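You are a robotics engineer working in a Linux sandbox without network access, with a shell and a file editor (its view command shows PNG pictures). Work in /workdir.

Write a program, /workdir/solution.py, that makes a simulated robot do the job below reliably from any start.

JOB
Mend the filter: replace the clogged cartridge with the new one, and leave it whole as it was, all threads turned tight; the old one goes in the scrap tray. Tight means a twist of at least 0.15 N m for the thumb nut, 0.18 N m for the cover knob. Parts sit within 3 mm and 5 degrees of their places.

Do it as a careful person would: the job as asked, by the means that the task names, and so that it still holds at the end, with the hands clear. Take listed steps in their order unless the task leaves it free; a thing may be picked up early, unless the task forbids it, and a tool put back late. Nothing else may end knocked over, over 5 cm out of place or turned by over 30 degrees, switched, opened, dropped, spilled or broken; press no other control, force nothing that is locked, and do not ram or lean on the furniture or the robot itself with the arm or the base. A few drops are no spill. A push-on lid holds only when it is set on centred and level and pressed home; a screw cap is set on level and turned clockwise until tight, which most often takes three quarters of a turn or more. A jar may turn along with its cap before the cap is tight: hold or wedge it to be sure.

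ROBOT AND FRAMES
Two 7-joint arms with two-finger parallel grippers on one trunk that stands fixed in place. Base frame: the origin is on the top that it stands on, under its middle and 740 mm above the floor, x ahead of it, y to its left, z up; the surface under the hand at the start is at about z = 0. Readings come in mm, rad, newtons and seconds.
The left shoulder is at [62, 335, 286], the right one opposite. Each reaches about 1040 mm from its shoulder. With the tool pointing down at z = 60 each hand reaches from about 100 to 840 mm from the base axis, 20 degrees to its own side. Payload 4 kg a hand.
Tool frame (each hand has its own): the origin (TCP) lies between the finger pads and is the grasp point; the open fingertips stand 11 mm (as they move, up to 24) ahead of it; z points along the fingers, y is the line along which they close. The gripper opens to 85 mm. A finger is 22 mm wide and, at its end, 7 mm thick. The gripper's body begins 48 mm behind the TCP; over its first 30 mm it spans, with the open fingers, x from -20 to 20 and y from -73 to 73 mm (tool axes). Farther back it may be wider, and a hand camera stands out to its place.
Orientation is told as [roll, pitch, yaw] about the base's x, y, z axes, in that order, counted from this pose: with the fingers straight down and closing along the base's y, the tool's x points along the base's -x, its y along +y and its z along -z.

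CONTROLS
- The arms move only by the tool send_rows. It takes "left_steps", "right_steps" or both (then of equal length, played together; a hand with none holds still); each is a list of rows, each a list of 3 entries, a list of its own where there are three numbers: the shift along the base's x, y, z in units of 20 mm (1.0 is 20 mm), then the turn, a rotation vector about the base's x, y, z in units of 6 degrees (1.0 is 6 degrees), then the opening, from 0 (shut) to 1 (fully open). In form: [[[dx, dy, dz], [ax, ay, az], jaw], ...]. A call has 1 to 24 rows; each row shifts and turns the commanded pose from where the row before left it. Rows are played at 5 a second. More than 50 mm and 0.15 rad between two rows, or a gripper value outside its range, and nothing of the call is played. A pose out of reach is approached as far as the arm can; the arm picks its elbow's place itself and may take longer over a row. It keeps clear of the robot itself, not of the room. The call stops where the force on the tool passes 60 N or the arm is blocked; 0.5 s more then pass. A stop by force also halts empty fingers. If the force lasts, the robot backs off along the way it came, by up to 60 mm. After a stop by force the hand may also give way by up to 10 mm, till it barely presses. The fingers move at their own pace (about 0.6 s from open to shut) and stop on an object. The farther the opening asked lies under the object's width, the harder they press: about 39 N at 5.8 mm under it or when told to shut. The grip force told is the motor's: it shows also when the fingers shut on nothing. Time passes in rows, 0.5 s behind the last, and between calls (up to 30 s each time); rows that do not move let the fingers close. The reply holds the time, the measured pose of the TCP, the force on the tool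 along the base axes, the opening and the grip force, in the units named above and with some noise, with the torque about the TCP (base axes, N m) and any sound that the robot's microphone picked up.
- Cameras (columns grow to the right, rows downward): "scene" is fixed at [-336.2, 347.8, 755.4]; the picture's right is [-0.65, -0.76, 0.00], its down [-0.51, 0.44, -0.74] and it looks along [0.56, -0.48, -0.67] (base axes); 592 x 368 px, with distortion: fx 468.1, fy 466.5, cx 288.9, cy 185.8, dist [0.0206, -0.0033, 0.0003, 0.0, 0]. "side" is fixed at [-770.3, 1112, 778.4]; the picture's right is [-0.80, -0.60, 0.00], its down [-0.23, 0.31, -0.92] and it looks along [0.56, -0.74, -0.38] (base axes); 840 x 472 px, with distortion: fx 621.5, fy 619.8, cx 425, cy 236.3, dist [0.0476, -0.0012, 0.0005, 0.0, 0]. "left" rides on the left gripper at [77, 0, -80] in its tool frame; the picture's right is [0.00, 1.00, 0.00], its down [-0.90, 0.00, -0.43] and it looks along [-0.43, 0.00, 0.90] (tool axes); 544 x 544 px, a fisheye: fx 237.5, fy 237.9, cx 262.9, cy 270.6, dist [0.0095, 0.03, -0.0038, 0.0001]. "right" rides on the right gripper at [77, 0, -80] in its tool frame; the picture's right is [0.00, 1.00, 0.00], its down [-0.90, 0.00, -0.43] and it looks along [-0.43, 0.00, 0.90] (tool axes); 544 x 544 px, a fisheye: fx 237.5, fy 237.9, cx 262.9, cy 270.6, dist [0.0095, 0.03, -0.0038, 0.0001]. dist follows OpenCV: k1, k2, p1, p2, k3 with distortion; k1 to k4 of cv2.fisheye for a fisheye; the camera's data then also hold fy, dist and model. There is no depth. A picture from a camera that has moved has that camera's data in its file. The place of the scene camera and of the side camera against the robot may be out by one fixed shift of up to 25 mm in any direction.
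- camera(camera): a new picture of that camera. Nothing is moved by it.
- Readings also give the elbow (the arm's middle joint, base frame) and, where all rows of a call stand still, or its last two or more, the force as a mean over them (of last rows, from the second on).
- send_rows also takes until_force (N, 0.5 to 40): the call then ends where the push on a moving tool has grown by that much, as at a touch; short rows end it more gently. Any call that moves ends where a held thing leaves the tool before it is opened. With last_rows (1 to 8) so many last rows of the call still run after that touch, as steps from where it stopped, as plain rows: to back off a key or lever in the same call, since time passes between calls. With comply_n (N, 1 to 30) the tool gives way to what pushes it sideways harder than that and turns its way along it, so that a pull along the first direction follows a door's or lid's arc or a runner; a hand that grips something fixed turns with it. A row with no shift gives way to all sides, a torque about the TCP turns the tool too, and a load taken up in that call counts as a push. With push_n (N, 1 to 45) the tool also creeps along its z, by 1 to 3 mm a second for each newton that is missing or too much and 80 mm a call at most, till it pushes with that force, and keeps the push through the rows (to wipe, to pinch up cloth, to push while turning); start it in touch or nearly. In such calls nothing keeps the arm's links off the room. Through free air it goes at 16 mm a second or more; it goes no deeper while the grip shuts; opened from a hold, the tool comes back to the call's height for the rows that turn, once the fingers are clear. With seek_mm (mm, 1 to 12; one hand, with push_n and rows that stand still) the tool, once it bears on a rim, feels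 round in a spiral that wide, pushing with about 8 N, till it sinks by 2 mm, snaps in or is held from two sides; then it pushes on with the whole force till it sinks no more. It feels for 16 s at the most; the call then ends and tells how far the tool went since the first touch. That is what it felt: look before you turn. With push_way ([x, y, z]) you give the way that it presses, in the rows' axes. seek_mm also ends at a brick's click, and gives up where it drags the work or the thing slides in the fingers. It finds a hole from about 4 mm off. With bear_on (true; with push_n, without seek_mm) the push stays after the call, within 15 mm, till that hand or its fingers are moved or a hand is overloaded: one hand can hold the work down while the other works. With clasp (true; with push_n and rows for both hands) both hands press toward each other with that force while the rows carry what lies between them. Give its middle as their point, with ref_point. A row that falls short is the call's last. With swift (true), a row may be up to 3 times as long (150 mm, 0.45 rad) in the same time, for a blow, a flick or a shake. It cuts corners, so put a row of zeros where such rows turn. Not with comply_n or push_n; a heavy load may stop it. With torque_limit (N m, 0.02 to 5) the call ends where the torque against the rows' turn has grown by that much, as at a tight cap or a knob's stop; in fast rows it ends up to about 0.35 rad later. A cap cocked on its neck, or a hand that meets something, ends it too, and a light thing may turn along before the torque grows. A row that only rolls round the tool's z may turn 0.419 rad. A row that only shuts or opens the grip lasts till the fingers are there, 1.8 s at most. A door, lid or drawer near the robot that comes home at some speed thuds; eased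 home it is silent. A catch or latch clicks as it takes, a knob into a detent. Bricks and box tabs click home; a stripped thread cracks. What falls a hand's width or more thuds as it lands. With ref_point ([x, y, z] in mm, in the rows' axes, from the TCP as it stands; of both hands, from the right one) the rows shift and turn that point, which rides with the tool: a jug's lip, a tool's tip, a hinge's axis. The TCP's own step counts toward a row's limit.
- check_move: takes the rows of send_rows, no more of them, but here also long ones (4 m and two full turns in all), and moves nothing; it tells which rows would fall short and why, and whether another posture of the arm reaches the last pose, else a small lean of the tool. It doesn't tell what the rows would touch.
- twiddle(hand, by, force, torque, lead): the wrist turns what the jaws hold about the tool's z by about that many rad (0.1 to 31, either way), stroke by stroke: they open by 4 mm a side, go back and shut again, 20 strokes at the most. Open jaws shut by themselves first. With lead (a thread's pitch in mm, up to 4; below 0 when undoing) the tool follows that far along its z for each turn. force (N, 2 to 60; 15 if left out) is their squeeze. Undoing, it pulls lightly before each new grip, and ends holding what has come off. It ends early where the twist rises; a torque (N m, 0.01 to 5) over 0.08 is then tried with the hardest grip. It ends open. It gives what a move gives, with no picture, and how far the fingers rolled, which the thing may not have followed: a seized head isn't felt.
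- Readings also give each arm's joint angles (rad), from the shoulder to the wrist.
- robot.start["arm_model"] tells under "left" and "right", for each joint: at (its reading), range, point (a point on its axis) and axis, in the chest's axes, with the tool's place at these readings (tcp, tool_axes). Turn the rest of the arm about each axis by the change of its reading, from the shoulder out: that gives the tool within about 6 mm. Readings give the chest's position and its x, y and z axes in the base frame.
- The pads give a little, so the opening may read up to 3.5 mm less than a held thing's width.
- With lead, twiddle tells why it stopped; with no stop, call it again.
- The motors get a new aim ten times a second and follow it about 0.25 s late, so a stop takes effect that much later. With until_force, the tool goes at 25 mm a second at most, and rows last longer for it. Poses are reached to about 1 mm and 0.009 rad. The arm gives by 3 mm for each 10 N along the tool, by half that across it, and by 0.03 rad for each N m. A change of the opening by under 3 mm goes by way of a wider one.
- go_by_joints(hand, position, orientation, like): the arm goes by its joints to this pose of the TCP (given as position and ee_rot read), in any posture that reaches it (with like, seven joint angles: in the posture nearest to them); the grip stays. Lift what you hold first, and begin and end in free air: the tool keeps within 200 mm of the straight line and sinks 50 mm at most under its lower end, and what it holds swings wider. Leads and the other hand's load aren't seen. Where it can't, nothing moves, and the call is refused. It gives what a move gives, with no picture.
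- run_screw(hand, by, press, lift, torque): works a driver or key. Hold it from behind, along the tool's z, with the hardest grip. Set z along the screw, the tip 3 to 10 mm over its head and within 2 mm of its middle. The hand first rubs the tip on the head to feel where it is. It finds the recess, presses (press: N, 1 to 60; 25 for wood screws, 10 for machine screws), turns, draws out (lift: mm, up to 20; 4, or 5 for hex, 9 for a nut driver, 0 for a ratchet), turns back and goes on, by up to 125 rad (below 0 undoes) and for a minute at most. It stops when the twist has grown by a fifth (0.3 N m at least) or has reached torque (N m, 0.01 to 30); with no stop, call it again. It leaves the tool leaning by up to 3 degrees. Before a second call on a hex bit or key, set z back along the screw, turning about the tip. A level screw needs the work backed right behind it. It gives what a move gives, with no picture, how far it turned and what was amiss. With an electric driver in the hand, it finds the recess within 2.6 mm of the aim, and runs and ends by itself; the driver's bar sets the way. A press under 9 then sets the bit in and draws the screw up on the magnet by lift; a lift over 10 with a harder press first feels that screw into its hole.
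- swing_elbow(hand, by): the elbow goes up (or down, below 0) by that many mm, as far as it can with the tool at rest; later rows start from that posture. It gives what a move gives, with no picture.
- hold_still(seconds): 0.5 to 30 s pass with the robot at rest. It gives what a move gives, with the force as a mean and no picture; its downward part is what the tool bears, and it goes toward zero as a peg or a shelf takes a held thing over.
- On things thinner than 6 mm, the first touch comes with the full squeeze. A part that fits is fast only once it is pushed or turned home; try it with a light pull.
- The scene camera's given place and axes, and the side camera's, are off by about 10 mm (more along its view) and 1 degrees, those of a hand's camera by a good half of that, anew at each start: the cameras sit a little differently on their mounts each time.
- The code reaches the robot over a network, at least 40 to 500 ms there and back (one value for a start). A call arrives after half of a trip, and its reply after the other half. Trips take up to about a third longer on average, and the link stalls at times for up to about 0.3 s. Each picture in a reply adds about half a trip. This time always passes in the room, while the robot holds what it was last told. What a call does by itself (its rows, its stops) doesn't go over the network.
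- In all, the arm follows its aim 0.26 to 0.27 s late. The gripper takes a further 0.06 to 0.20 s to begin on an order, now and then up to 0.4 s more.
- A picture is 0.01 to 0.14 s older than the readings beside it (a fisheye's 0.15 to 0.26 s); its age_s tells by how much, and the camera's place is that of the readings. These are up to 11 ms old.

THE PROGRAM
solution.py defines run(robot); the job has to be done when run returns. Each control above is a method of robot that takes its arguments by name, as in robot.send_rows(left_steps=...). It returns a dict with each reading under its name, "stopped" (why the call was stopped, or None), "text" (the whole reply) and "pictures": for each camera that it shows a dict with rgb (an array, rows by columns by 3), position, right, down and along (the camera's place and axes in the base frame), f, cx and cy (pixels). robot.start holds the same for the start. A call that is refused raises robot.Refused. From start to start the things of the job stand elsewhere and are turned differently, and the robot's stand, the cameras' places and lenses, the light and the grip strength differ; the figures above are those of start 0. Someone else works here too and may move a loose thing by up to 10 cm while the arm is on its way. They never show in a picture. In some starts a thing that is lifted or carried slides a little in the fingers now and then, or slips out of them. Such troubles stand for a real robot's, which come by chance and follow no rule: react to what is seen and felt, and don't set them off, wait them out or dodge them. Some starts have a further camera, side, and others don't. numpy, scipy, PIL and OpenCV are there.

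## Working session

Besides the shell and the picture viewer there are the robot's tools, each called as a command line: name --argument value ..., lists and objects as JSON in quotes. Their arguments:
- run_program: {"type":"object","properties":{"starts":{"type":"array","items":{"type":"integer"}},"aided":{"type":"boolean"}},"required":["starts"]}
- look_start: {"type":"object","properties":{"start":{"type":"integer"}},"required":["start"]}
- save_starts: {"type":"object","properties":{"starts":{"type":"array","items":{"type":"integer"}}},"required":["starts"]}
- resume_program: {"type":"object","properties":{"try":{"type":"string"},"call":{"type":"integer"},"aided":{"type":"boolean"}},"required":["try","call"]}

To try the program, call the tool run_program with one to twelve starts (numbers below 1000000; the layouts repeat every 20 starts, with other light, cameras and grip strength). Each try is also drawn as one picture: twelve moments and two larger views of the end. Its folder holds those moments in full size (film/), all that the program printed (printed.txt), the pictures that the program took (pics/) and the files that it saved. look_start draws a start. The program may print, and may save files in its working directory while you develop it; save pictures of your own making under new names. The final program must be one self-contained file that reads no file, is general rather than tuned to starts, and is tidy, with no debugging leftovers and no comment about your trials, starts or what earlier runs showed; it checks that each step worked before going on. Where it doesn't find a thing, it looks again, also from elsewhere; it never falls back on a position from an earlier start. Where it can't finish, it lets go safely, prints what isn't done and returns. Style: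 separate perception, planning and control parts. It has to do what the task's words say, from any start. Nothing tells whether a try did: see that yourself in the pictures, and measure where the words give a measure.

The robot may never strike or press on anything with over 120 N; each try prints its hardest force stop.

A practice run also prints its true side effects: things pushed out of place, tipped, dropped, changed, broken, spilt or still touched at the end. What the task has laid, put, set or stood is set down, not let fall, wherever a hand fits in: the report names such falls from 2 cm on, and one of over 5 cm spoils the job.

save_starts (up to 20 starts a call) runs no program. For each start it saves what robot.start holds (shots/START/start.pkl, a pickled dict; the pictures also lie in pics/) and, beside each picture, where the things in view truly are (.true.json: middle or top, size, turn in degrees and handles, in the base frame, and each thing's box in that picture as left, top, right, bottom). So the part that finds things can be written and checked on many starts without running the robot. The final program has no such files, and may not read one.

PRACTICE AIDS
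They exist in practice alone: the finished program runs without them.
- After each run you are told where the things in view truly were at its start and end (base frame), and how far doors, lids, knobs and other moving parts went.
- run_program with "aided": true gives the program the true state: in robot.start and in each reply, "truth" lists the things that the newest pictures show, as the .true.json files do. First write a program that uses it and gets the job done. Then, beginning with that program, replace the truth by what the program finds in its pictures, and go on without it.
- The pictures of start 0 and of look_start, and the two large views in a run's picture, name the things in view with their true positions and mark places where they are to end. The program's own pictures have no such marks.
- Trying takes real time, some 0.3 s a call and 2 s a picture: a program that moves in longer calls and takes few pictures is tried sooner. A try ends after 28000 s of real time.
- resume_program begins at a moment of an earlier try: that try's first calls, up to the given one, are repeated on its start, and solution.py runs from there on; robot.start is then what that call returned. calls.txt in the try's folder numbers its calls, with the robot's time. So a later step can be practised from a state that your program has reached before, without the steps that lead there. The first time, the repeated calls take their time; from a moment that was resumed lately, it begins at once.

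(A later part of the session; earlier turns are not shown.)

```bash
cd /workdir && ls && wc -l src/*.py
```

```text
base.py
build.py
calfit.py
cam.py
cover_items.pkl
crop.py
data.py
dbg.py
dbg2.py
ed.py
exp_strip.py
lib.py
lv.py
mock.py
mont.py
pics
runs
shots
solution.py
src
src_v1
src_v2
st1.py
st2.py
start0
summ.py
t1.py
t10.py
t11.py
t12.py
t2.py
t3.py
t4.py
t5.py
t6.py
t7.py
t8.py
t9.py
v
vv.py
   74 src/a_head.py
  336 src/b_perception.py
  265 src/c_planning.py
  161 src/d_control.py
   82 src/dev.py
  292 src/e_crew.py
  282 src/f_job.py
 1492 total
```

```bash
cd /workdir && cat src/a_head.py src/b_perception.py
```

```text
"""Mend the vacuum filter: take it apart, swap the cartridge, scrap the old one and build it up tight.

Lengths are in mm, angles in rad, forces in N, and places in the base frame, with the bench at z = 0.
The file has five parts: perception, planning, control of an arm, handling with both arms, and the job.
"""
from functools import partial
from typing import NamedTuple

import cv2
import numpy as np
from scipy import ndimage
from scipy.optimize import least_squares
from scipy.spatial.transform import Rotation


class Part(NamedTuple):
    """A part of the filter: a body of revolution with a bore for the stud."""
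    name: str
    colour: str
    radius: float
    height: float
    bore: float         # radius of the ring that shows in the middle of its top
    width: float        # what the jaws read when they hold it
    grip: float         # height of the TCP over its foot when it is held
    seat: float         # height of its foot in the whole filter
    squeeze: float      # how far under its width the jaws are sent
    pitch: float = 0.0
    twist: float = 0.0  # N m that count as tight
    lobes: int = 0


KNOB = Part('cover knob', 'red', 15.3, 22, 5.2, 29.4, 28, 97, 29, pitch=1.0, twist=0.18, lobes=6)
COVER = Part('cover', 'clear', 26, 61, 3.5, 51, 56, 36, 9)
NUT = Part('thumb nut', 'yellow', 16, 12, 5, 31.5, 25.5, 74, 31, pitch=1.5, twist=0.15)
OLD = Part('clogged cartridge', 'brown', 17, 32, 6.5, 33.5, 36, 42, 16)
NEW = Part('new cartridge', 'white', 17, 32, 6.5, 33.5, 36, 42, 16)

STUD_TIP = 109.0
BLOCK_RADIUS, BLOCK_HEIGHT = 72.0, 42.0
TRAY_SIZE, TRAY_HEIGHT, TRAY_FLOOR = np.array([130.0, 100.0]), 35.0, 4.0


class Failure(Exception):
    """A step of the job did not work."""


class GiveUp(Failure):
    """A step can't be made to work by trying again."""


class Lost(Failure):
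    """A part has slipped out of the fingers, or is not where it should be."""

    def __init__(self, part, place):
        super().__init__(f'the {part.name} was lost')
        self.part, self.place = part, np.array(place[:2])


def unit(angle):
    return np.stack([np.cos(angle), np.sin(angle)], -1)


def at_height(xy, z):
    xy = np.asarray(xy, float)
    return np.concatenate([xy, np.broadcast_to(z, xy.shape[:-1])[..., None]], -1)


def wrapped(angle, period=2 * np.pi):
    return (angle + period / 2) % period - period / 2


def apart(a, b):
    return np.linalg.norm(np.asarray(a)[..., :2] - np.asarray(b)[..., :2], axis=-1)


# ======================================================================================================
# Perception
# ======================================================================================================

CELL = 4.0
GRID = np.stack(np.meshgrid(np.arange(-160, 800, CELL), np.arange(-760, 760, CELL), indexing='ij'), -1)


def ramp(value, low, high):
    return np.clip((value - low) / (high - low), 0, 1)


def ring_mean(image, inner, outer):
    """The mean of a map on GRID over a ring round each cell."""
    reach = int(outer / CELL)
    distance = np.hypot(*np.mgrid[-reach:reach + 1, -reach:reach + 1]) * CELL
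    kernel = ((distance >= inner) & (distance <= outer)).astype(np.float32)
    return cv2.filter2D(image.astype(np.float32), -1, kernel / kernel.sum())


def distance_to(mask):
    return ndimage.distance_transform_edt(~mask) * CELL


def cells_of(xy):
    index = np.rint((np.asarray(xy)[..., :2] - GRID[0, 0]) / CELL).astype(int)
    return np.clip(index[..., 0], 0, GRID.shape[0] - 1), np.clip(index[..., 1], 0, GRID.shape[1] - 1)


def project(picture, mount, points):
    """Pixels of points in a fisheye picture; mount is the camera's error, a shift and a turn."""
    axes = np.array([picture['right'], picture['down'], picture['along']], float)
    local = (points - np.asarray(picture['position'], float)) @ axes.T - mount[:3]
    x, y, z = np.moveaxis(local @ Rotation.from_rotvec(mount[3:]).as_matrix(), -1, 0)
    off_axis = np.maximum(np.hypot(x, y), 1e-9)
    angle = np.minimum(np.arctan2(off_axis, z), 1.8)
    scale = angle * np.polyval([*picture['dist'][3::-1], 1], angle ** 2) / off_axis
    return np.stack([picture['cx'] + picture['f'] * x * scale, picture['cy'] + picture['fy'] * y * scale], -1)


class Lens:
    """A hand camera's seat on its mount, found from sightings of things that stood still."""

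    def __init__(self):
        self.mount = np.zeros(6)

    def calibrate(self, pictures, points):
        """Takes where one point seemed to be in each picture, and returns where it is."""
        pixels = [project(picture, self.mount, point) for picture, point in zip(pictures, points)]
        spread = np.array([4, 4, 6, 0.01, 0.01, 0.01])

        def misfit(x):
            point = at_height(x[6:], points[0][2])
            errors = [project(picture, x[:6], point) - pixel for picture, pixel in zip(pictures, pixels)]
            return np.concatenate([np.ravel(errors) / 0.25, x[:6] / spread])

        best = least_squares(misfit, np.r_[self.mount, points[-1][:2]], loss='soft_l1', f_scale=2,
                             x_scale=np.r_[spread, 4, 4])
        self.mount = best.x[:6]
        return best.x[6:]


def slopes(image, blur):
    smooth = cv2.GaussianBlur(image.astype(np.float32), (0, 0), blur)
    return [cv2.Sobel(smooth, cv2.CV_32F, *order) / 8 for order in ((1, 0), (0, 1))]


def spread_out(image, mask):
    """A smooth image that follows the given one where the mask is set."""
    small = cv2.resize(np.dstack([image * mask[..., None], mask]).astype(np.float32), (68, 68),
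                       interpolation=cv2.INTER_AREA)
    small = cv2.GaussianBlur(small, (0, 0), 4) + 0.02 * cv2.GaussianBlur(small, (0, 0), 20)
    return cv2.resize(small[..., :-1] / (small[..., -1:] + 1e-9), mask.shape[::-1])


def unmasked(dark):
    """All but the dark that reaches in from the top or bottom: the fisheye's surround and the fingers."""
    blobs = ndimage.label(dark)[0]
    return ~ndimage.binary_dilation(np.isin(blobs, np.r_[blobs[0], blobs[-1]]) & dark, iterations=4)


class View:
    """A hand camera's picture. Its tone is log lightness, redness and yellowness, told against the bench's."""

    def __init__(self, picture, lens, bench_points):
        self.picture, self.lens = picture, lens
        self.position = np.asarray(picture['position'], float)
        log = np.log(cv2.GaussianBlur(np.asarray(picture['rgb'], np.float32), (0, 0), 0.6) + 8)
        tone = np.dstack([log.mean(2), log[..., 0] - log[..., 1], log[..., 1] - log[..., 2]])
        self.open = unmasked(tone[..., 0] < 3.6)
        tone -= self._usual_tone(tone, bench_points)
        self.open &= unmasked(tone[..., 0] < -1.15)
        bench = self._bench_region(tone)
        local = spread_out(tone, bench)
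        self.tone = tone - spread_out(tone, bench & ((tone - local)[..., 1:].sum(2) > -0.04))
        light, red, yellow = np.moveaxis(self.tone, -1, 0)
        warm = cv2.GaussianBlur(red + yellow, (0, 0), 0.8)
        like_bench = (warm > -0.08) & (np.maximum(red, yellow) < 0.15) & (red > -0.1) & (light > -1.2)
        self.colours = {
            'plain': like_bench,
            'bench': like_bench & ndimage.binary_dilation(bench, iterations=12),
            'red': ramp(red, 0.2, 0.4) * ramp(red - yellow, 0.1, 0.3),
            'yellow': ramp(yellow, 0.2, 0.4) * ramp(yellow - red, 0.1, 0.3),
            'brown': ramp(warm, 0.2, 0.4) * (1 - ramp(red - yellow, 0.25, 0.45)) * ramp(red, 0.03, 0.1),
            'white': ramp(-warm, 0.04, 0.12) * ramp(light, -0.3, 0.1),
            'clear': ramp(-warm, 0.02, 0.08) * ramp(light, -0.9, -0.5),
            'steel': ramp(-warm, 0.07, 0.15) * (1 - ramp(light, 0.0, 0.3)),
        }

    def _usual_tone(self, tone, bench_points):
        points = at_height(bench_points, 0)
        samples = self.sample(tone, points)[self.sample(self.open, points) > 0.9]
        if len(samples) < 50:
            samples = tone[self.open][::20]
        middle = np.median(samples, 0)
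        for width in (0.15, 0.1, 0.06):
            alike = np.abs(samples - middle)[:, 1:].sum(1) < width
            middle = np.median(samples[alike], 0) if alike.any() else middle
        return middle

    def _bench_region(self, tone):
        """The edgeless patches that have the usual colour in good part; sheen pales the rest of them."""
        steep = np.linalg.norm(np.dstack(slopes(tone * [1, 2, 2], 1.2)), axis=2)
        usual = self.open & (np.abs(tone[..., 1:]).sum(2) < 0.07) & (tone[..., 0] > -0.9)
        limit = max(0.04, 2.8 * np.median(steep[usual])) if usual.any() else 0.04
        blobs = ndimage.label(ndimage.binary_erosion(self.open & (steep < limit), iterations=2))[0]
        area, votes = np.bincount(blobs.ravel()), np.bincount(blobs.ravel(), usual.ravel())
        return ((votes > 100) & (votes > 0.2 * area))[blobs] & (blobs > 0)

    def pixels(self, points):
        return project(self.picture, self.lens.mount, points)

    def sample(self, image, points):
        pixels = self.pixels(points).astype(np.float32)
        flat = pixels.reshape(-1, 2)
        rows = np.resize(flat, (-(-len(flat) // 1024), 1024, 2))
        values = cv2.remap(image.astype(np.float32), rows, None, cv2.INTER_LINEAR)
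        return values.reshape(-1, *image.shape[2:])[:len(flat)].reshape(pixels.shape[:-1] + image.shape[2:])

    def plan(self, colour, z):
        """A colour's map on GRID, as if all that is seen lay at height z."""
        return self.sample(self.colours[colour] * self.open, at_height(GRID, z))

    def sees(self, z):
        return self.sample(self.open, at_height(GRID, z))


def filter_score(view):
    """How much each cell looks like a red knob over a steel block on the open bench."""
    red = view.plan('red', KNOB.seat + KNOB.height)
    knob = ring_mean(red, 6, 13) * (1 - ring_mean(red, 26, 34)) ** 2
    block = ramp(ring_mean(view.plan('steel', 20), 25, 50), 0, 0.4)
    return knob * block * ramp(ring_mean(view.plan('plain', 0), 80, 110), 0.25, 0.75)


def part_score(view, part):
    """How much each cell looks like the part standing on the bench."""
    top = view.plan(part.colour, part.height)
    score = ring_mean(top, part.bore + 1, part.radius - 2)
    score *= ramp(ring_mean(view.plan('plain', part.height / 2), part.radius + 8, part.radius + 24), 0.3, 0.9)
    if part.colour == 'white':
        light = view.sample(view.tone[..., 0], at_height(GRID, part.height))
        face = ring_mean(light, part.bore + 1, part.radius - 2)
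        score *= 0.3 + 0.7 * ramp(face - ring_mean(light, 0, 4), 0, 0.25)
    return score


def likely_places(views, score, z, count=3):
    """The best cells by a score, over all views that see them: a list of (score, place)."""
    total, weight = 0, 0.3
    for view in views:
        closeness = view.sees(z) / (1 + (apart(GRID, view.position) / 450) ** 4)
        total = total + closeness * ndimage.uniform_filter(ndimage.maximum_filter(score(view), 5), 3)
        weight = weight + closeness
    total = total / weight
    places = []
    for _ in range(count):
        best = np.unravel_index(np.argmax(total), total.shape)
        places.append((float(total[best]), GRID[best]))
        total = np.where(apart(GRID, GRID[best]) < 50, 0, total)
    return places


class Tray(NamedTuple):
    centre: np.ndarray
    heading: float

    def depth(self, xy):
        """How far points lie inside the tray's outline."""
        local = (xy - self.centre) @ np.array([unit(self.heading), unit(self.heading + np.pi / 2)]).T
        return (TRAY_SIZE / 2 - np.abs(local)).min(-1)


def find_tray(views):
    """The red patch that is most like the tray in size, or None."""
    best, least = None, 45.0
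    for view in views:
        rim, foot = (ndimage.binary_fill_holes(ndimage.binary_closing(view.plan('red', z) > 0.5, iterations=2))
                     for z in (TRAY_HEIGHT, 8))
        blobs, count = ndimage.label(ndimage.binary_opening(rim & foot, iterations=3))
        for blob in range(1, count + 1):
            points = GRID[blobs == blob].astype(np.float32)
            centre, size, degrees = cv2.minAreaRect(points)
            heading = np.radians(degrees) + (np.pi / 2 if size[1] > size[0] else 0)
            area = len(points) * CELL ** 2
            misfit = (np.abs(np.sort(size)[::-1] + CELL - TRAY_SIZE).sum() + 40 * abs(1 - area / TRAY_SIZE.prod())
                      + apart(centre, view.position) / 40)
            if misfit < least:
                best, least = Tray(np.array(centre), heading), misfit
    return best


class Fix(NamedTuple):
    """Where a part was seen, which way a lobe of it points, and how well the picture bore that out."""
    place: np.ndarray
    phase: float
    edges: float
    colour: float

    @property
    def sure(self):
        return self.edges > 0.42 and self.colour > 0.5


def outline(part, toward, phase):
    """Points on the edges of a standing part that show from one side, their normals, and which are the bore's."""
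    angles = np.linspace(0, 2 * np.pi, 48, endpoint=False)
    if part.colour == 'clear':
        far, near = toward + np.pi + np.linspace(-1.9, 1.9, 36), toward + np.linspace(-1.3, 1.3, 24)
        rings = [((part.radius - 1.8) * unit(far), part.height, far), ((part.radius + 0.7) * unit(near), 0, near),
                 (part.bore * unit(angles[::4]), part.height, angles[::4])]
    else:
        wave = 1.3 if part.lobes else 0.0
        radius = part.radius + wave * np.cos(part.lobes * (angles - phase))
        lean = np.arctan(wave * part.lobes * np.sin(part.lobes * (angles - phase)) / radius)
        rings = [(radius[:, None] * unit(angles), part.height, angles + lean),
                 (part.bore * unit(angles[::2]), part.height, angles[::2])]
    facing = np.concatenate([facing for *_, facing in rings])
    is_bore = np.arange(len(facing)) >= len(facing) - len(rings[-1][2])
    return np.concatenate([at_height(xy, z) for xy, z, _ in rings]), at_height(unit(facing), 0), is_bore


class EdgeFit:
    """Lays the outline of a part that stands with its foot at a given height on the edges in a view."""

    def __init__(self, view, part, foot):
        self.view, self.part, self.foot = view, part, foot
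        if part.colour == 'red':
            image, blur, self.faint = view.picture['rgb'] @ np.array([[1], [-1], [0]]) / 100, 0.8, 0.05
        elif part.colour == 'clear':
            image, blur, self.faint = view.tone * [0.35, 2.5, 2.5], 1.2, 0.025
        else:
            image, blur, self.faint = view.tone, 0.6, 0.06
        self.slopes = np.dstack(slopes(image, blur))

    def outline(self, place, phase):
        return outline(self.part, np.arctan2(*(self.view.position[:2] - place)[::-1]), phase)

    def steps(self, place, phase, shifts):
        """The strength of the edge at each outline point, for each of the shifts of the points."""
        points, normals, _ = self.outline(place, phase)
        points = points + at_height(place, self.foot)
        tangent = self.view.pixels(points + np.cross([0, 0, 0.5], normals)) - self.view.pixels(points)
        tangent /= np.linalg.norm(tangent, axis=-1, keepdims=True)
        along_u, along_v = np.split(self.view.sample(self.slopes, points + shifts), 2, axis=-1)
        return np.linalg.norm(along_u * tangent[:, 1:] - along_v * tangent[:, :1], axis=-1)

    def match(self, place, phase, shifts):
        steps = self.steps(place, phase, at_height(shifts, 0)[:, None])
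        return (steps / (steps + self.faint)).mean(1)

    def search(self, guess, reach):
        steps = np.arange(-reach, reach + 0.5)
        shifts = np.stack(np.meshgrid(steps, steps), -1).reshape(-1, 2)
        phases = np.radians(np.arange(0, 60, 7.5)) if self.part.lobes else [0.0]
        scores = np.array([self.match(guess, phase, shifts) for phase in phases])
        which, where = np.unravel_index(np.argmax(scores), scores.shape)
        return guess + shifts[where], phases[which]

    def refine(self, place, phase):
        """Least squares on the nearest edge across each outline point; the sizes of rim and bore are left free."""
        across = np.linspace(-2.4, 2.4, 25)
        for _ in range(4):
            points, normals, is_bore = self.outline(place, phase)
            steps = self.steps(place, phase, across[:, None, None] * normals)
            peak = np.maximum(steps - 0.7 * steps.max(0), 0)
            offset = across @ peak / (peak.sum(0) + 1e-9)
            weight = steps.max(0) / (steps.max(0) + 2 * self.faint) * (np.abs(offset) < 2)
            weight *= np.where(is_bore, 1, 0.03) if self.part.lobes else 1
            turn = points[:, 0] * normals[:, 1] - points[:, 1] * normals[:, 0]
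            model = np.c_[normals[:, :2], turn / 10, ~is_bore, is_bore]
            change = np.zeros(5)
            for tolerance in (2.0, 0.8, 0.5, 0.4):
                trust = weight / (1 + ((offset - model @ change) / tolerance) ** 2)
                change = np.linalg.solve(model.T * trust @ model + 0.005 * np.eye(5), model.T * trust @ offset)
            place, phase = place + change[:2], phase + change[2] / 10
        return place, phase


def fit_part(view, part, guess, foot, reach=10):
    """Where a standing part is, within reach of the guess."""
    fit = EdgeFit(view, part, foot)
    place, phase = fit.refine(*fit.search(np.array(guess[:2], float), reach))
    face = place + (part.radius + part.bore) / 2 * unit(np.linspace(0, 2 * np.pi, 24))
    colour = view.sample(view.colours[part.colour], at_height(face, foot + part.height)).mean()
    return Fix(place, phase, float(fit.match(place, phase, np.zeros((1, 2)))[0]), float(colour))


def spot_part(view, part, near, reach, is_free):
    """A sure fix of a part that stands on a free piece of the bench within reach of a place, or None."""
    def score(seen):
        return part_score(seen, part) * (1 - ramp(apart(GRID, near), reach, reach + 40))

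    guesses = [near] + [place for value, place in likely_places([view], score, part.height) if value > 0.2]
    fixes = (fit_part(view, part, guess, 0, reach=12) for guess in guesses)
    return next((fix for fix in fixes if fix.sure and is_free(fix.place)), None)


def is_on_stud(view, part, stud, foot):
    """Whether a part shows on the stud at this height. The cover there takes its colour from what is under it."""
    fix = fit_part(view, part, stud, foot, reach=6)
    return apart(fix.place, stud) < 3.5 and (fix.edges > 0.6 if part.colour == 'clear' else fix.sure)


def lies_in_tray(view, part, tray):
    """Whether a patch of the part's colour and about its size shows inside the tray."""
    inside = ndimage.binary_opening(view.plan(part.colour, part.height * 0.7) > 0.4) & (tray.depth(GRID) > 2)
    return inside.sum() * CELL ** 2 > part.radius ** 2


def share_of(view, colour, place, radius, z):
    """How much of the camera's half of a disc has a colour; a held part may hide the other half."""
    toward = np.arctan2(*(view.position[:2] - place)[::-1])
    points = place + np.linspace(0, radius, 8)[:, None, None] * unit(toward + np.linspace(-1.5, 1.5, 16))
    return float(view.sample(view.colours[colour], at_height(points, z)).mean())
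```

```bash
cd /workdir && cat src/c_planning.py src/d_control.py
```

```text
# ======================================================================================================
# Planning
# ======================================================================================================
# A pose is [x, y, z, heading, tilt]. The heading is the way from the fingers to the hand's camera. The
# arm is most at ease when that is its bearing, the way from its own foot to the hand; the twist is the
# difference. A tilt below 0 points the fingers away from the camera's side.

FINGERTIP = 24.0
HOVER = 70.0
GAP = 14.0
OVER_STUD = STUD_TIP + GAP + 2
TOWER = KNOB.seat + KNOB.height + 4
POST = np.zeros(2)


def pose_at(place, z, heading, tilt=0.0):
    return np.array([place[0], place[1], z, heading, tilt], float)


def polar_pose(base, radius, way, z, twist=0.0):
    return pose_at(base + radius * unit(way), z, way + twist)


def overview(base, outward, way, twist):
    """A pose high over the bench; the way and the twist are told for the left arm."""
    return polar_pose(base, 248, way * outward, 400, twist * outward)


def axes_of(pose):
    return Rotation.from_euler('ZXY', [pose[3], np.pi, pose[4]])


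def raised(pose, by):
    return pose + [0, 0, by, 0, 0]


def at_least(pose, z):
    return raised(pose, max(0.0, z - pose[2]))


def backed_off(pose, by):
    return pose - np.r_[axes_of(pose).apply([0, 0, by]), 0, 0]


def bearing(base, place):
    return np.arctan2(place[1] - base[1], place[0] - base[0])


def grip_offset(part, tilt):
    """From the middle of a standing part's foot to the TCP: along the heading, and up."""
    lowest = FINGERTIP * np.cos(tilt) + 11 * abs(np.sin(tilt))
    return -10 * np.sin(tilt), max(part.grip, lowest + 1.5)


def grip_pose(part, place, foot, heading, tilt=0.0):
    ahead, up = grip_offset(part, tilt)
    return pose_at(place + ahead * unit(heading), foot + up, heading, tilt)


def opening_for(part):
    return min(85.0, part.width + 24)


def on_flats(heading, part, phase):
    """The nearest heading at which the jaws meet two flats of a lobed part."""
    if not part.lobes or phase is None:
        return heading
    return heading + wrapped(phase - heading, 2 * np.pi / part.lobes)


def sweep(start, goal, base, step, turn):
    """Poses from start to goal, on a spiral about the arm's foot."""
    angles, radii = (np.array([measure(base, start), measure(base, goal)]) for measure in (bearing, apart))
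    length = np.linalg.norm([radii.max() * np.ptp(angles), np.ptp(radii), goal[2] - start[2]])
    count = int(np.ceil(max(length / step, np.linalg.norm((goal - start)[3:]) / turn, 1e-6)))
    share = np.arange(1, count + 1) / count
    poses = start + share[:, None] * (goal - start)
    poses[:, :2] = base + np.interp(share, [0, 1], radii)[:, None] * unit(np.interp(share, [0, 1], angles))
    return poses


def paced(poses, step, turn):
    """Poses along a path, after its first, that lie at most a step and a turn apart."""
    changes = np.diff(poses, axis=0)
    rows = np.maximum(np.linalg.norm(changes[:, :3], axis=1) / step, np.linalg.norm(changes[:, 3:], axis=1) / turn)
    rows = np.r_[0, np.cumsum(rows + 1e-9)]
    wanted = np.linspace(0, rows[-1], int(np.ceil(rows[-1])) + 1)[1:]
    return np.stack([np.interp(wanted, rows, column) for column in np.transpose(poses)], -1)


def tracks(start, goal, base):
    """Ways from start to goal, flat on the bench and in small steps: straight on, or by an arc about the arm's foot."""
    ends = [raised(end, -end[2]) for end in (start, goal)]
    arcs = [[np.r_[base + radius * unit(bearing(base, end)), end[2:]] for end in ends] for radius in (250, 320, 400, 480)]
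    for arc in ([], *arcs):
        corners = [ends[0], *arc, ends[1]]
        yield np.concatenate([corners[:1], *(sweep(a, b, base, 10, 0.07) for a, b in zip(corners, corners[1:]))])


def hand_points(pose, opening, carried=None):
    """Points on the hand, and on the foot of what it carries."""
    half = opening / 2
    boxes = [((-11, 11), (half, half + 8), (FINGERTIP, 0)), ((-12, 12), (half + 20,), (-10,)),
             ((-20, 20), (0, half, half + 30), (-35,)), ((70, 86, 102), (0, 18), (-75, -115)),
             ((-60, -40), (0, 25), (-75, -120)), ((50, 85), (0, 22, 45), (-135, -170))]
    points = [(x, side * y, z) for xs, ys, zs in boxes for x in xs for y in ys for z in zs for side in (-1, 1)]
    round_it = unit(np.arange(12) * np.pi / 6)
    points = np.concatenate([points, *(at_height(46 * round_it, z) for z in (-85, -170, -250, -330))])
    points = pose[:3] + axes_of(pose).apply(points)
    if carried:
        ahead, up = grip_offset(carried, pose[4])
        foot = pose[:2] - ahead * unit(pose[3]) + np.r_[carried.radius * round_it, np.zeros((1, 2))]
        points = np.concatenate([points, at_height(foot, pose[2] - up)])
    return points


class Bench:
    """What is known to stand on the bench, and where it was seen to be bare."""

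    def __init__(self, bases):
        self.bases = bases
        self.bare = self.strange = np.zeros(GRID.shape[:2], bool)
        self.stud = None
        self.tray = None
        self.stack = {part: part.seat for part in (OLD, NUT, COVER, KNOB)}     # on the stud: height of the foot
        self.thread_top = {part: part.seat for part in (NEW, *self.stack)}      # the highest at which it was fast
        self.loose = {}                                                         # on the bench: place
        self.missing = {}                                                       # where it was last known to be

    def lose(self, part, place):
        self.stack.pop(part, None)
        self.loose.pop(part, None)
        self.missing[part] = place

    def is_free(self, part, place):
        """Whether nothing else is known to stand at a place."""
        others = [spot for other, spot in self.loose.items() if other is not part]
        return apart(place, self.stud) > 55 and all(apart(place, spot) > 25 for spot in others)

    def chart(self, views):
        """Marks the bare cells, and those ahead of the robot with something unknown, like the leaflet or wall."""
        self.bare = np.any([(view.plan('bench', 0) > 0.9) & (apart(GRID, view.position) < 950) for view in views], 0)
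        known = (self.known_heights() > 0) | (self.tray.depth(GRID) > -6)
        unknown = ~self.bare & (distance_to(known) > 6) & (GRID[..., 0] > 110)
        self.strange = distance_to(distance_to(~unknown) > 18) <= 20

    def sample_points(self, camera):
        """Points that a camera at this place mostly sees as bare bench."""
        below = self.bare & (apart(GRID, camera) < max(camera[2], 150))
        ahead = (GRID[..., 0] > 60) & (GRID[..., 0] < 400) & (np.abs(GRID[..., 1]) < 350)
        return GRID[below if below.sum() > 500 else ahead][::3]

    def known_heights(self, aim=None):
        """A height map of the known things, but for the part that stands at the aim."""
        discs = [(place, part.radius + 2, part.height) for part, place in self.loose.items()]
        discs.append((self.stud, COVER.radius, TOWER if KNOB in self.stack else STUD_TIP))
        discs = [disc for disc in discs if aim is None or apart(disc[0], aim) > 10]
        discs += [(self.stud, BLOCK_RADIUS, BLOCK_HEIGHT), (POST, 55, 160), *((base, 46, 330) for base in self.bases)]
        rim = np.where(np.abs(self.tray.depth(GRID) - 2) <= 3, TRAY_HEIGHT, 0)
        return np.max([rim, *(np.where(apart(GRID, place) <= radius, z, 0) for place, radius, z in discs)], 0)

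    def height_maps(self, aim=None, roomy=False):
        """Three maps with less and less margin. The first takes unknown things as tall right from their edge."""
        known, strange = self.known_heights(aim), self.strange
        sloping = np.where(strange, np.minimum(275, 70 + 2.2 * distance_to(~strange)), 0)
        return [cv2.dilate(np.maximum(known, unknown).astype(np.float32),
                           cv2.getStructuringElement(cv2.MORPH_ELLIPSE, (size, size)))
                for unknown, size in ((275 * strange, 11), (sloping, 7), (sloping, 5 if roomy else 3))]

    def free_spots(self, part, users):
        """Bare spots for a part, the best first; users is a list of (arm's foot, tilt of its hand)."""
        taken = ~self.bare | (self.known_heights() > 0) | (self.tray.depth(GRID) > 0)
        room = distance_to(taken)
        cost = 0.6 * apart(GRID, self.stud) - 2 * np.minimum(room, 60)
        cost += 2 * np.maximum(0, 115 - distance_to(self.strange)) + 1.5 * np.maximum(0, 80 - GRID[..., 0])
        on_the_way = self.stud + np.linspace(0, 1, 12)[:, None, None, None] * (GRID - self.stud)
        cost += 400 * self.strange[cells_of(on_the_way)].any(0)
        keep_off = [(POST, 160), *((base, 190) for base in self.bases), *((place, 85) for place in self.loose.values())]
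        for place, distance in keep_off:
            cost += 2.5 * np.maximum(0, distance - apart(GRID, place))
        for base, tilt in users:
            cost += 8 * np.maximum(0, np.abs(apart(GRID, base) - 200 * tilt - 440) - 160)
        cost[room < part.radius + 22] = np.inf
        for _ in range(20):
            best = np.unravel_index(np.argmin(cost), cost.shape)
            if np.isfinite(cost[best]):
                yield GRID[best]
                cost[apart(GRID, GRID[best]) < 40] = np.inf


def is_clear(heights, poses, opening):
    for pose in poses:
        points = hand_points(pose, opening)
        below = heights[cells_of(points)]
        if np.any(points[:, 2] < np.where(below > 0, below + 3, -1)):
            return False
    return True


def in_reach(base, pose):
    """A first sieve: the wrist must lie neither too near the shoulder nor too far from it."""
    return 250 < np.linalg.norm(backed_off(pose, 310)[:3] - np.r_[base, 286]) < 730


def skimming(needed, start, goal):
    """Heights along a track that keep over the needed ones and slope down no steeper than the arm follows."""
    needed = ndimage.maximum_filter1d(needed, 3)
    needed[[0, -1]] = np.maximum(needed[[0, -1]], [start, goal])
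    steps = np.arange(len(needed))
    return (needed - 20 * np.abs(steps[:, None] - steps)).max(1)


def clear_routes(bench, base, start, goal, opening, carried):
    """Paths from over the start to over the goal that keep clear of things; low, short and roomy ones first.
    What is carried low comes to little harm if it slips."""
    maps, ranked = bench.height_maps(), []
    least, gap = min(start[2], goal[2]), GAP if carried else GAP + 8
    for track in tracks(start, goal, base):
        points = np.array([hand_points(pose, opening, carried) for pose in track])
        needs = [(heights[cells_of(points)] + gap - points[..., 2]).max(1) for heights in maps]
        costs = [np.maximum(need, least).max() + penalty for need, penalty in zip(needs, (0, 70, 200))]
        needed, length = needs[np.argmin(costs)], apart(track[1:], track[:-1]).sum()
        for floor in [least] + [z for z in (165, 230, 320) if z > least + 30]:
            path = track.copy()
            path[:, 2] = skimming(np.maximum(needed, floor), start[2], goal[2])
            ranked.append((min(costs) + 0.3 * length + path[:, 2].mean(), path))
    return [path for _, path in sorted(ranked, key=lambda entry: entry[0])]


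def has_room(heights, part, pose):
    return is_clear(heights, np.linspace(backed_off(pose, HOVER), pose, 4), opening_for(part))


def grip_options(bench, base, part, place, foot, tilt=0.0, phase=None, roomy=False):
    """Poses at which the hand can take or leave a part that stands at a place, the roomiest first."""
    offered = set()
    for heights in bench.height_maps(place, roomy):
        for twist in (0, 0.5, -0.5, 1.0, -1.0, 1.55, -1.55, 2.1, -2.1, 2.6, -2.6):
            heading = on_flats(bearing(base, place) + twist, part, phase)
            pose = grip_pose(part, place, foot, heading, tilt)
            if (round(heading, 2) not in offered and in_reach(base, pose) and in_reach(base, backed_off(pose, HOVER))
                    and has_room(heights, part, pose)):
                offered.add(round(heading, 2))
                yield pose


def stroke_options(bench, base, part, phase):
    """Pairs of headings (low, high) to turn a part on the stud between, a whole number of flats apart."""
    heights = bench.height_maps(aim=bench.stud)[1]
    for span in (4 * np.pi / 3, np.pi, 2 * np.pi / 3):
        for shift in (0, 0.5, -0.5, 1.0, -1.0):
            low = on_flats(bearing(base, bench.stud) + shift - span / 2, part, phase)
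            poses = [grip_pose(part, bench.stud, part.seat, heading) for heading in np.linspace(low, low + span, 16)]
            if is_clear(heights, poses, opening_for(part)):
                yield low, low + span


def vantages(base, place, z, twists=(0, 0.8, -0.8)):
    """Poses at about height z from which the hand's camera sees a place well."""
    way, distance = bearing(base, place), apart(base, place)
    for radius in dict.fromkeys([np.clip(distance, 270, 660), np.clip(distance, 320, 560)]):
        for twist in twists:
            yield polar_pose(base, radius, way, z, twist)
    yield polar_pose(base, np.clip(distance, 260, 480), way, max(z, 240), twists[0])

# ======================================================================================================
# Control
# ======================================================================================================

FULL_OPENING = 85.0
POSE_ZERO = Rotation.from_euler('y', np.pi)


class Hand:
    """One arm. It keeps track of the pose that it was last sent to, since rows count from there."""

    def __init__(self, robot, side):
        self.robot, self.side, self.reply = robot, side, robot.start
        self.outward = 1 if side == 'left' else -1
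        self.base = (np.array(robot.start['chest position']) + robot.start['arm_model'][side]['point'][0])[:2]
        self.lens = Lens()
        self.opening = min(FULL_OPENING, self.read('width'))
        self.held, self.grip_tilt = None, 0.0
        self.pose = pose_at(self.base, 0, bearing(self.base, self.read('position')))
        self.take_measured()

    def read(self, name):
        return np.array(self.reply[f'{self.side}_{name}'], float)

    def measured(self):
        axes = Rotation.from_euler('xyz', self.read('ee_rot')) * POSE_ZERO
        across, along = axes.apply([[0, 1, 0], [0, 0, 1]])
        heading = self.pose[3] + wrapped(np.arctan2(across[0], -across[1]) - self.pose[3])
        return np.r_[self.read('position'), heading, np.arctan2(along[:2] @ unit(heading), -along[2])], axes

    def take_measured(self):
        self.pose, self.axes = self.measured()

    def assume(self, pose):
        self.pose, self.axes = np.array(pose), axes_of(pose)

    def rows_through(self, poses):
        rows, position, axes = [], self.pose[:3], self.axes
        for pose in poses:
            turn = (axes_of(pose) * axes.inv()).as_rotvec()
            rows.append([((pose[:3] - position) / 20).tolist(), (turn / np.radians(6)).tolist(),
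                         float(self.opening / FULL_OPENING)])
            position, axes = pose[:3], axes_of(pose)
        return rows

    def can_pass(self, corners):
        """Whether the arm can follow these corners without meeting a joint's end or the robot itself."""
        for coarseness in (1, 1.5, 2.5, 4):
            poses = np.concatenate([sweep(a, b, self.base, 90 * coarseness, 0.55 * coarseness)
                                    for a, b in zip([self.pose, *corners], corners)])
            if len(poses) <= 24:
                break
        try:
            reply = self.robot.check_move(**{f'{self.side}_steps': self.rows_through(poses)})
        except self.robot.Refused:
            return False
        return 'fall short' not in reply['text']

    def play(self, poses, **options):
        """Sends the arm through the poses, a row each. Returns why it stopped early, or None."""
        for first in range(0, len(poses), 24):
            batch = poses[first:first + 24]
            self.reply = self.robot.send_rows(**{f'{self.side}_steps': self.rows_through(batch)}, **options)
            self.assume(batch[-1])
            stopped = self.reply['stopped']
            if not stopped and 'out of reach' in self.reply['text']:
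                stopped = 'out of reach'
            if stopped or 'push_n' in options:
                self.take_measured()
            if self.held and self.read('width') < self.held.width - 6:
                part, self.held = self.held, None
                raise Lost(part, self.read('position'))
            if stopped:
                return stopped
        return None

    def move(self, goal, by_way_of=None, pause=0):
        """A move through free air, which has to arrive."""
        for way in (by_way_of, None):
            path = [self.pose, *(sweep(self.pose, goal, self.base, 20, 0.1) if way is None else way)]
            stopped = self.play([*paced(path, 30 if self.held else 45, 0.14), *[goal] * pause])
            if stopped:
                break
            if np.linalg.norm(self.read('position') - goal[:3]) < 8:
                return
            self.take_measured()
        raise Failure(f'the {self.side} hand did not get where it was sent ({stopped})')

    def rise_to(self, z):
        """Goes straight up, as far towards this height as the arm reaches."""
        self.play(sweep(self.pose, at_least(self.pose, z), self.base, 30, 0.14))

    def true_up(self):
        """Takes out what the measured pose is off from the wanted one, if that is more than the joints' play."""
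        wanted = self.pose
        for play in (1.4, 2.0, 2.0):
            error = self.measured()[0] - wanted
            if np.linalg.norm(error[:3]) < play and np.linalg.norm(error[3:]) < 0.013 * play:
                return
            self.assume(wanted + 0.7 * error)
            self.play([wanted] * 2)

    def feel(self, goal, force=4.0, pace=4.0):
        """Moves slowly in a line until something holds the hand back. Returns whether it did."""
        start, way = self.pose, goal - self.pose
        count = int(np.ceil(np.linalg.norm(way[:3]) / pace + np.linalg.norm(way[3:]) / 0.1))
        stopped = self.play(np.linspace(start, goal, count + 2)[1:], until_force=force)
        if stopped and 'as was asked' in stopped:
            self.assume(start + way * ((self.pose - start)[:3] @ way[:3]) / (way[:3] @ way[:3]))
        return bool(stopped)

    def seek(self):
        """Feels round for the hole while the held part bears on the stud."""
        self.play([self.pose] * 3, push_n=8, seek_mm=4)

    def roll(self, heading, pace=0.39, rise=0.0, **options):
        """Turns about the upright tool's axis. Returns why it stopped early, or None."""
        goal = pose_at(self.pose, self.pose[2] + rise, heading, self.pose[4])
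        count = int(np.ceil(abs(heading - self.pose[3]) / pace))
        return self.play([self.pose, *np.linspace(self.pose, goal, count + 1)[1:]], **options)

    def set_jaws(self, opening):
        self.opening = float(np.clip(opening, 0, FULL_OPENING))
        row = [[0, 0, 0], [0, 0, 0], self.opening / FULL_OPENING]
        self.reply = self.robot.send_rows(**{f'{self.side}_steps': [row]})

    def grip(self, part):
        """Shuts the jaws on a part. Returns whether something of its width is between them."""
        self.set_jaws(part.width - part.squeeze)
        self.held = part if -4 < self.read('width') - part.width < 6 else None
        self.grip_tilt = self.pose[4]
        return self.held is not None

    def release(self, opening):
        self.held = None
        self.set_jaws(opening)

    def is_held_back(self):
        """Tries with a light pull whether the part in the jaws is fast."""
        return self.feel(raised(self.pose, 7), force=6, pace=1.5)

    def twist(self):
        """The clockwise torque that the hand puts on what it holds."""
        return float(self.read('torque')[2])

    def reposture(self, goal):
        """Goes by the joints to an untwisted pose, with the elbow straight over the line to the foot."""
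        spin = self.robot.start['arm_model'][self.side]['axis'][0][2]
        like = [spin * bearing(self.base, goal), -0.15, 0.0, 1.7, 0.0, 1.6, 0.0]
        self.reply = self.robot.go_by_joints(
            hand=self.side, position=goal[:3].tolist(), like=[float(angle) for angle in like],
            orientation=(axes_of(goal) * POSE_ZERO.inv()).as_euler('xyz').tolist())
        self.pose = goal
        self.take_measured()
        if np.linalg.norm(self.pose[:3] - goal[:3]) > 10:
            raise Failure(f'the {self.side} arm did not get into its working posture')

    def picture(self):
        return self.robot.camera(camera=self.side)['pictures'][self.side]
```

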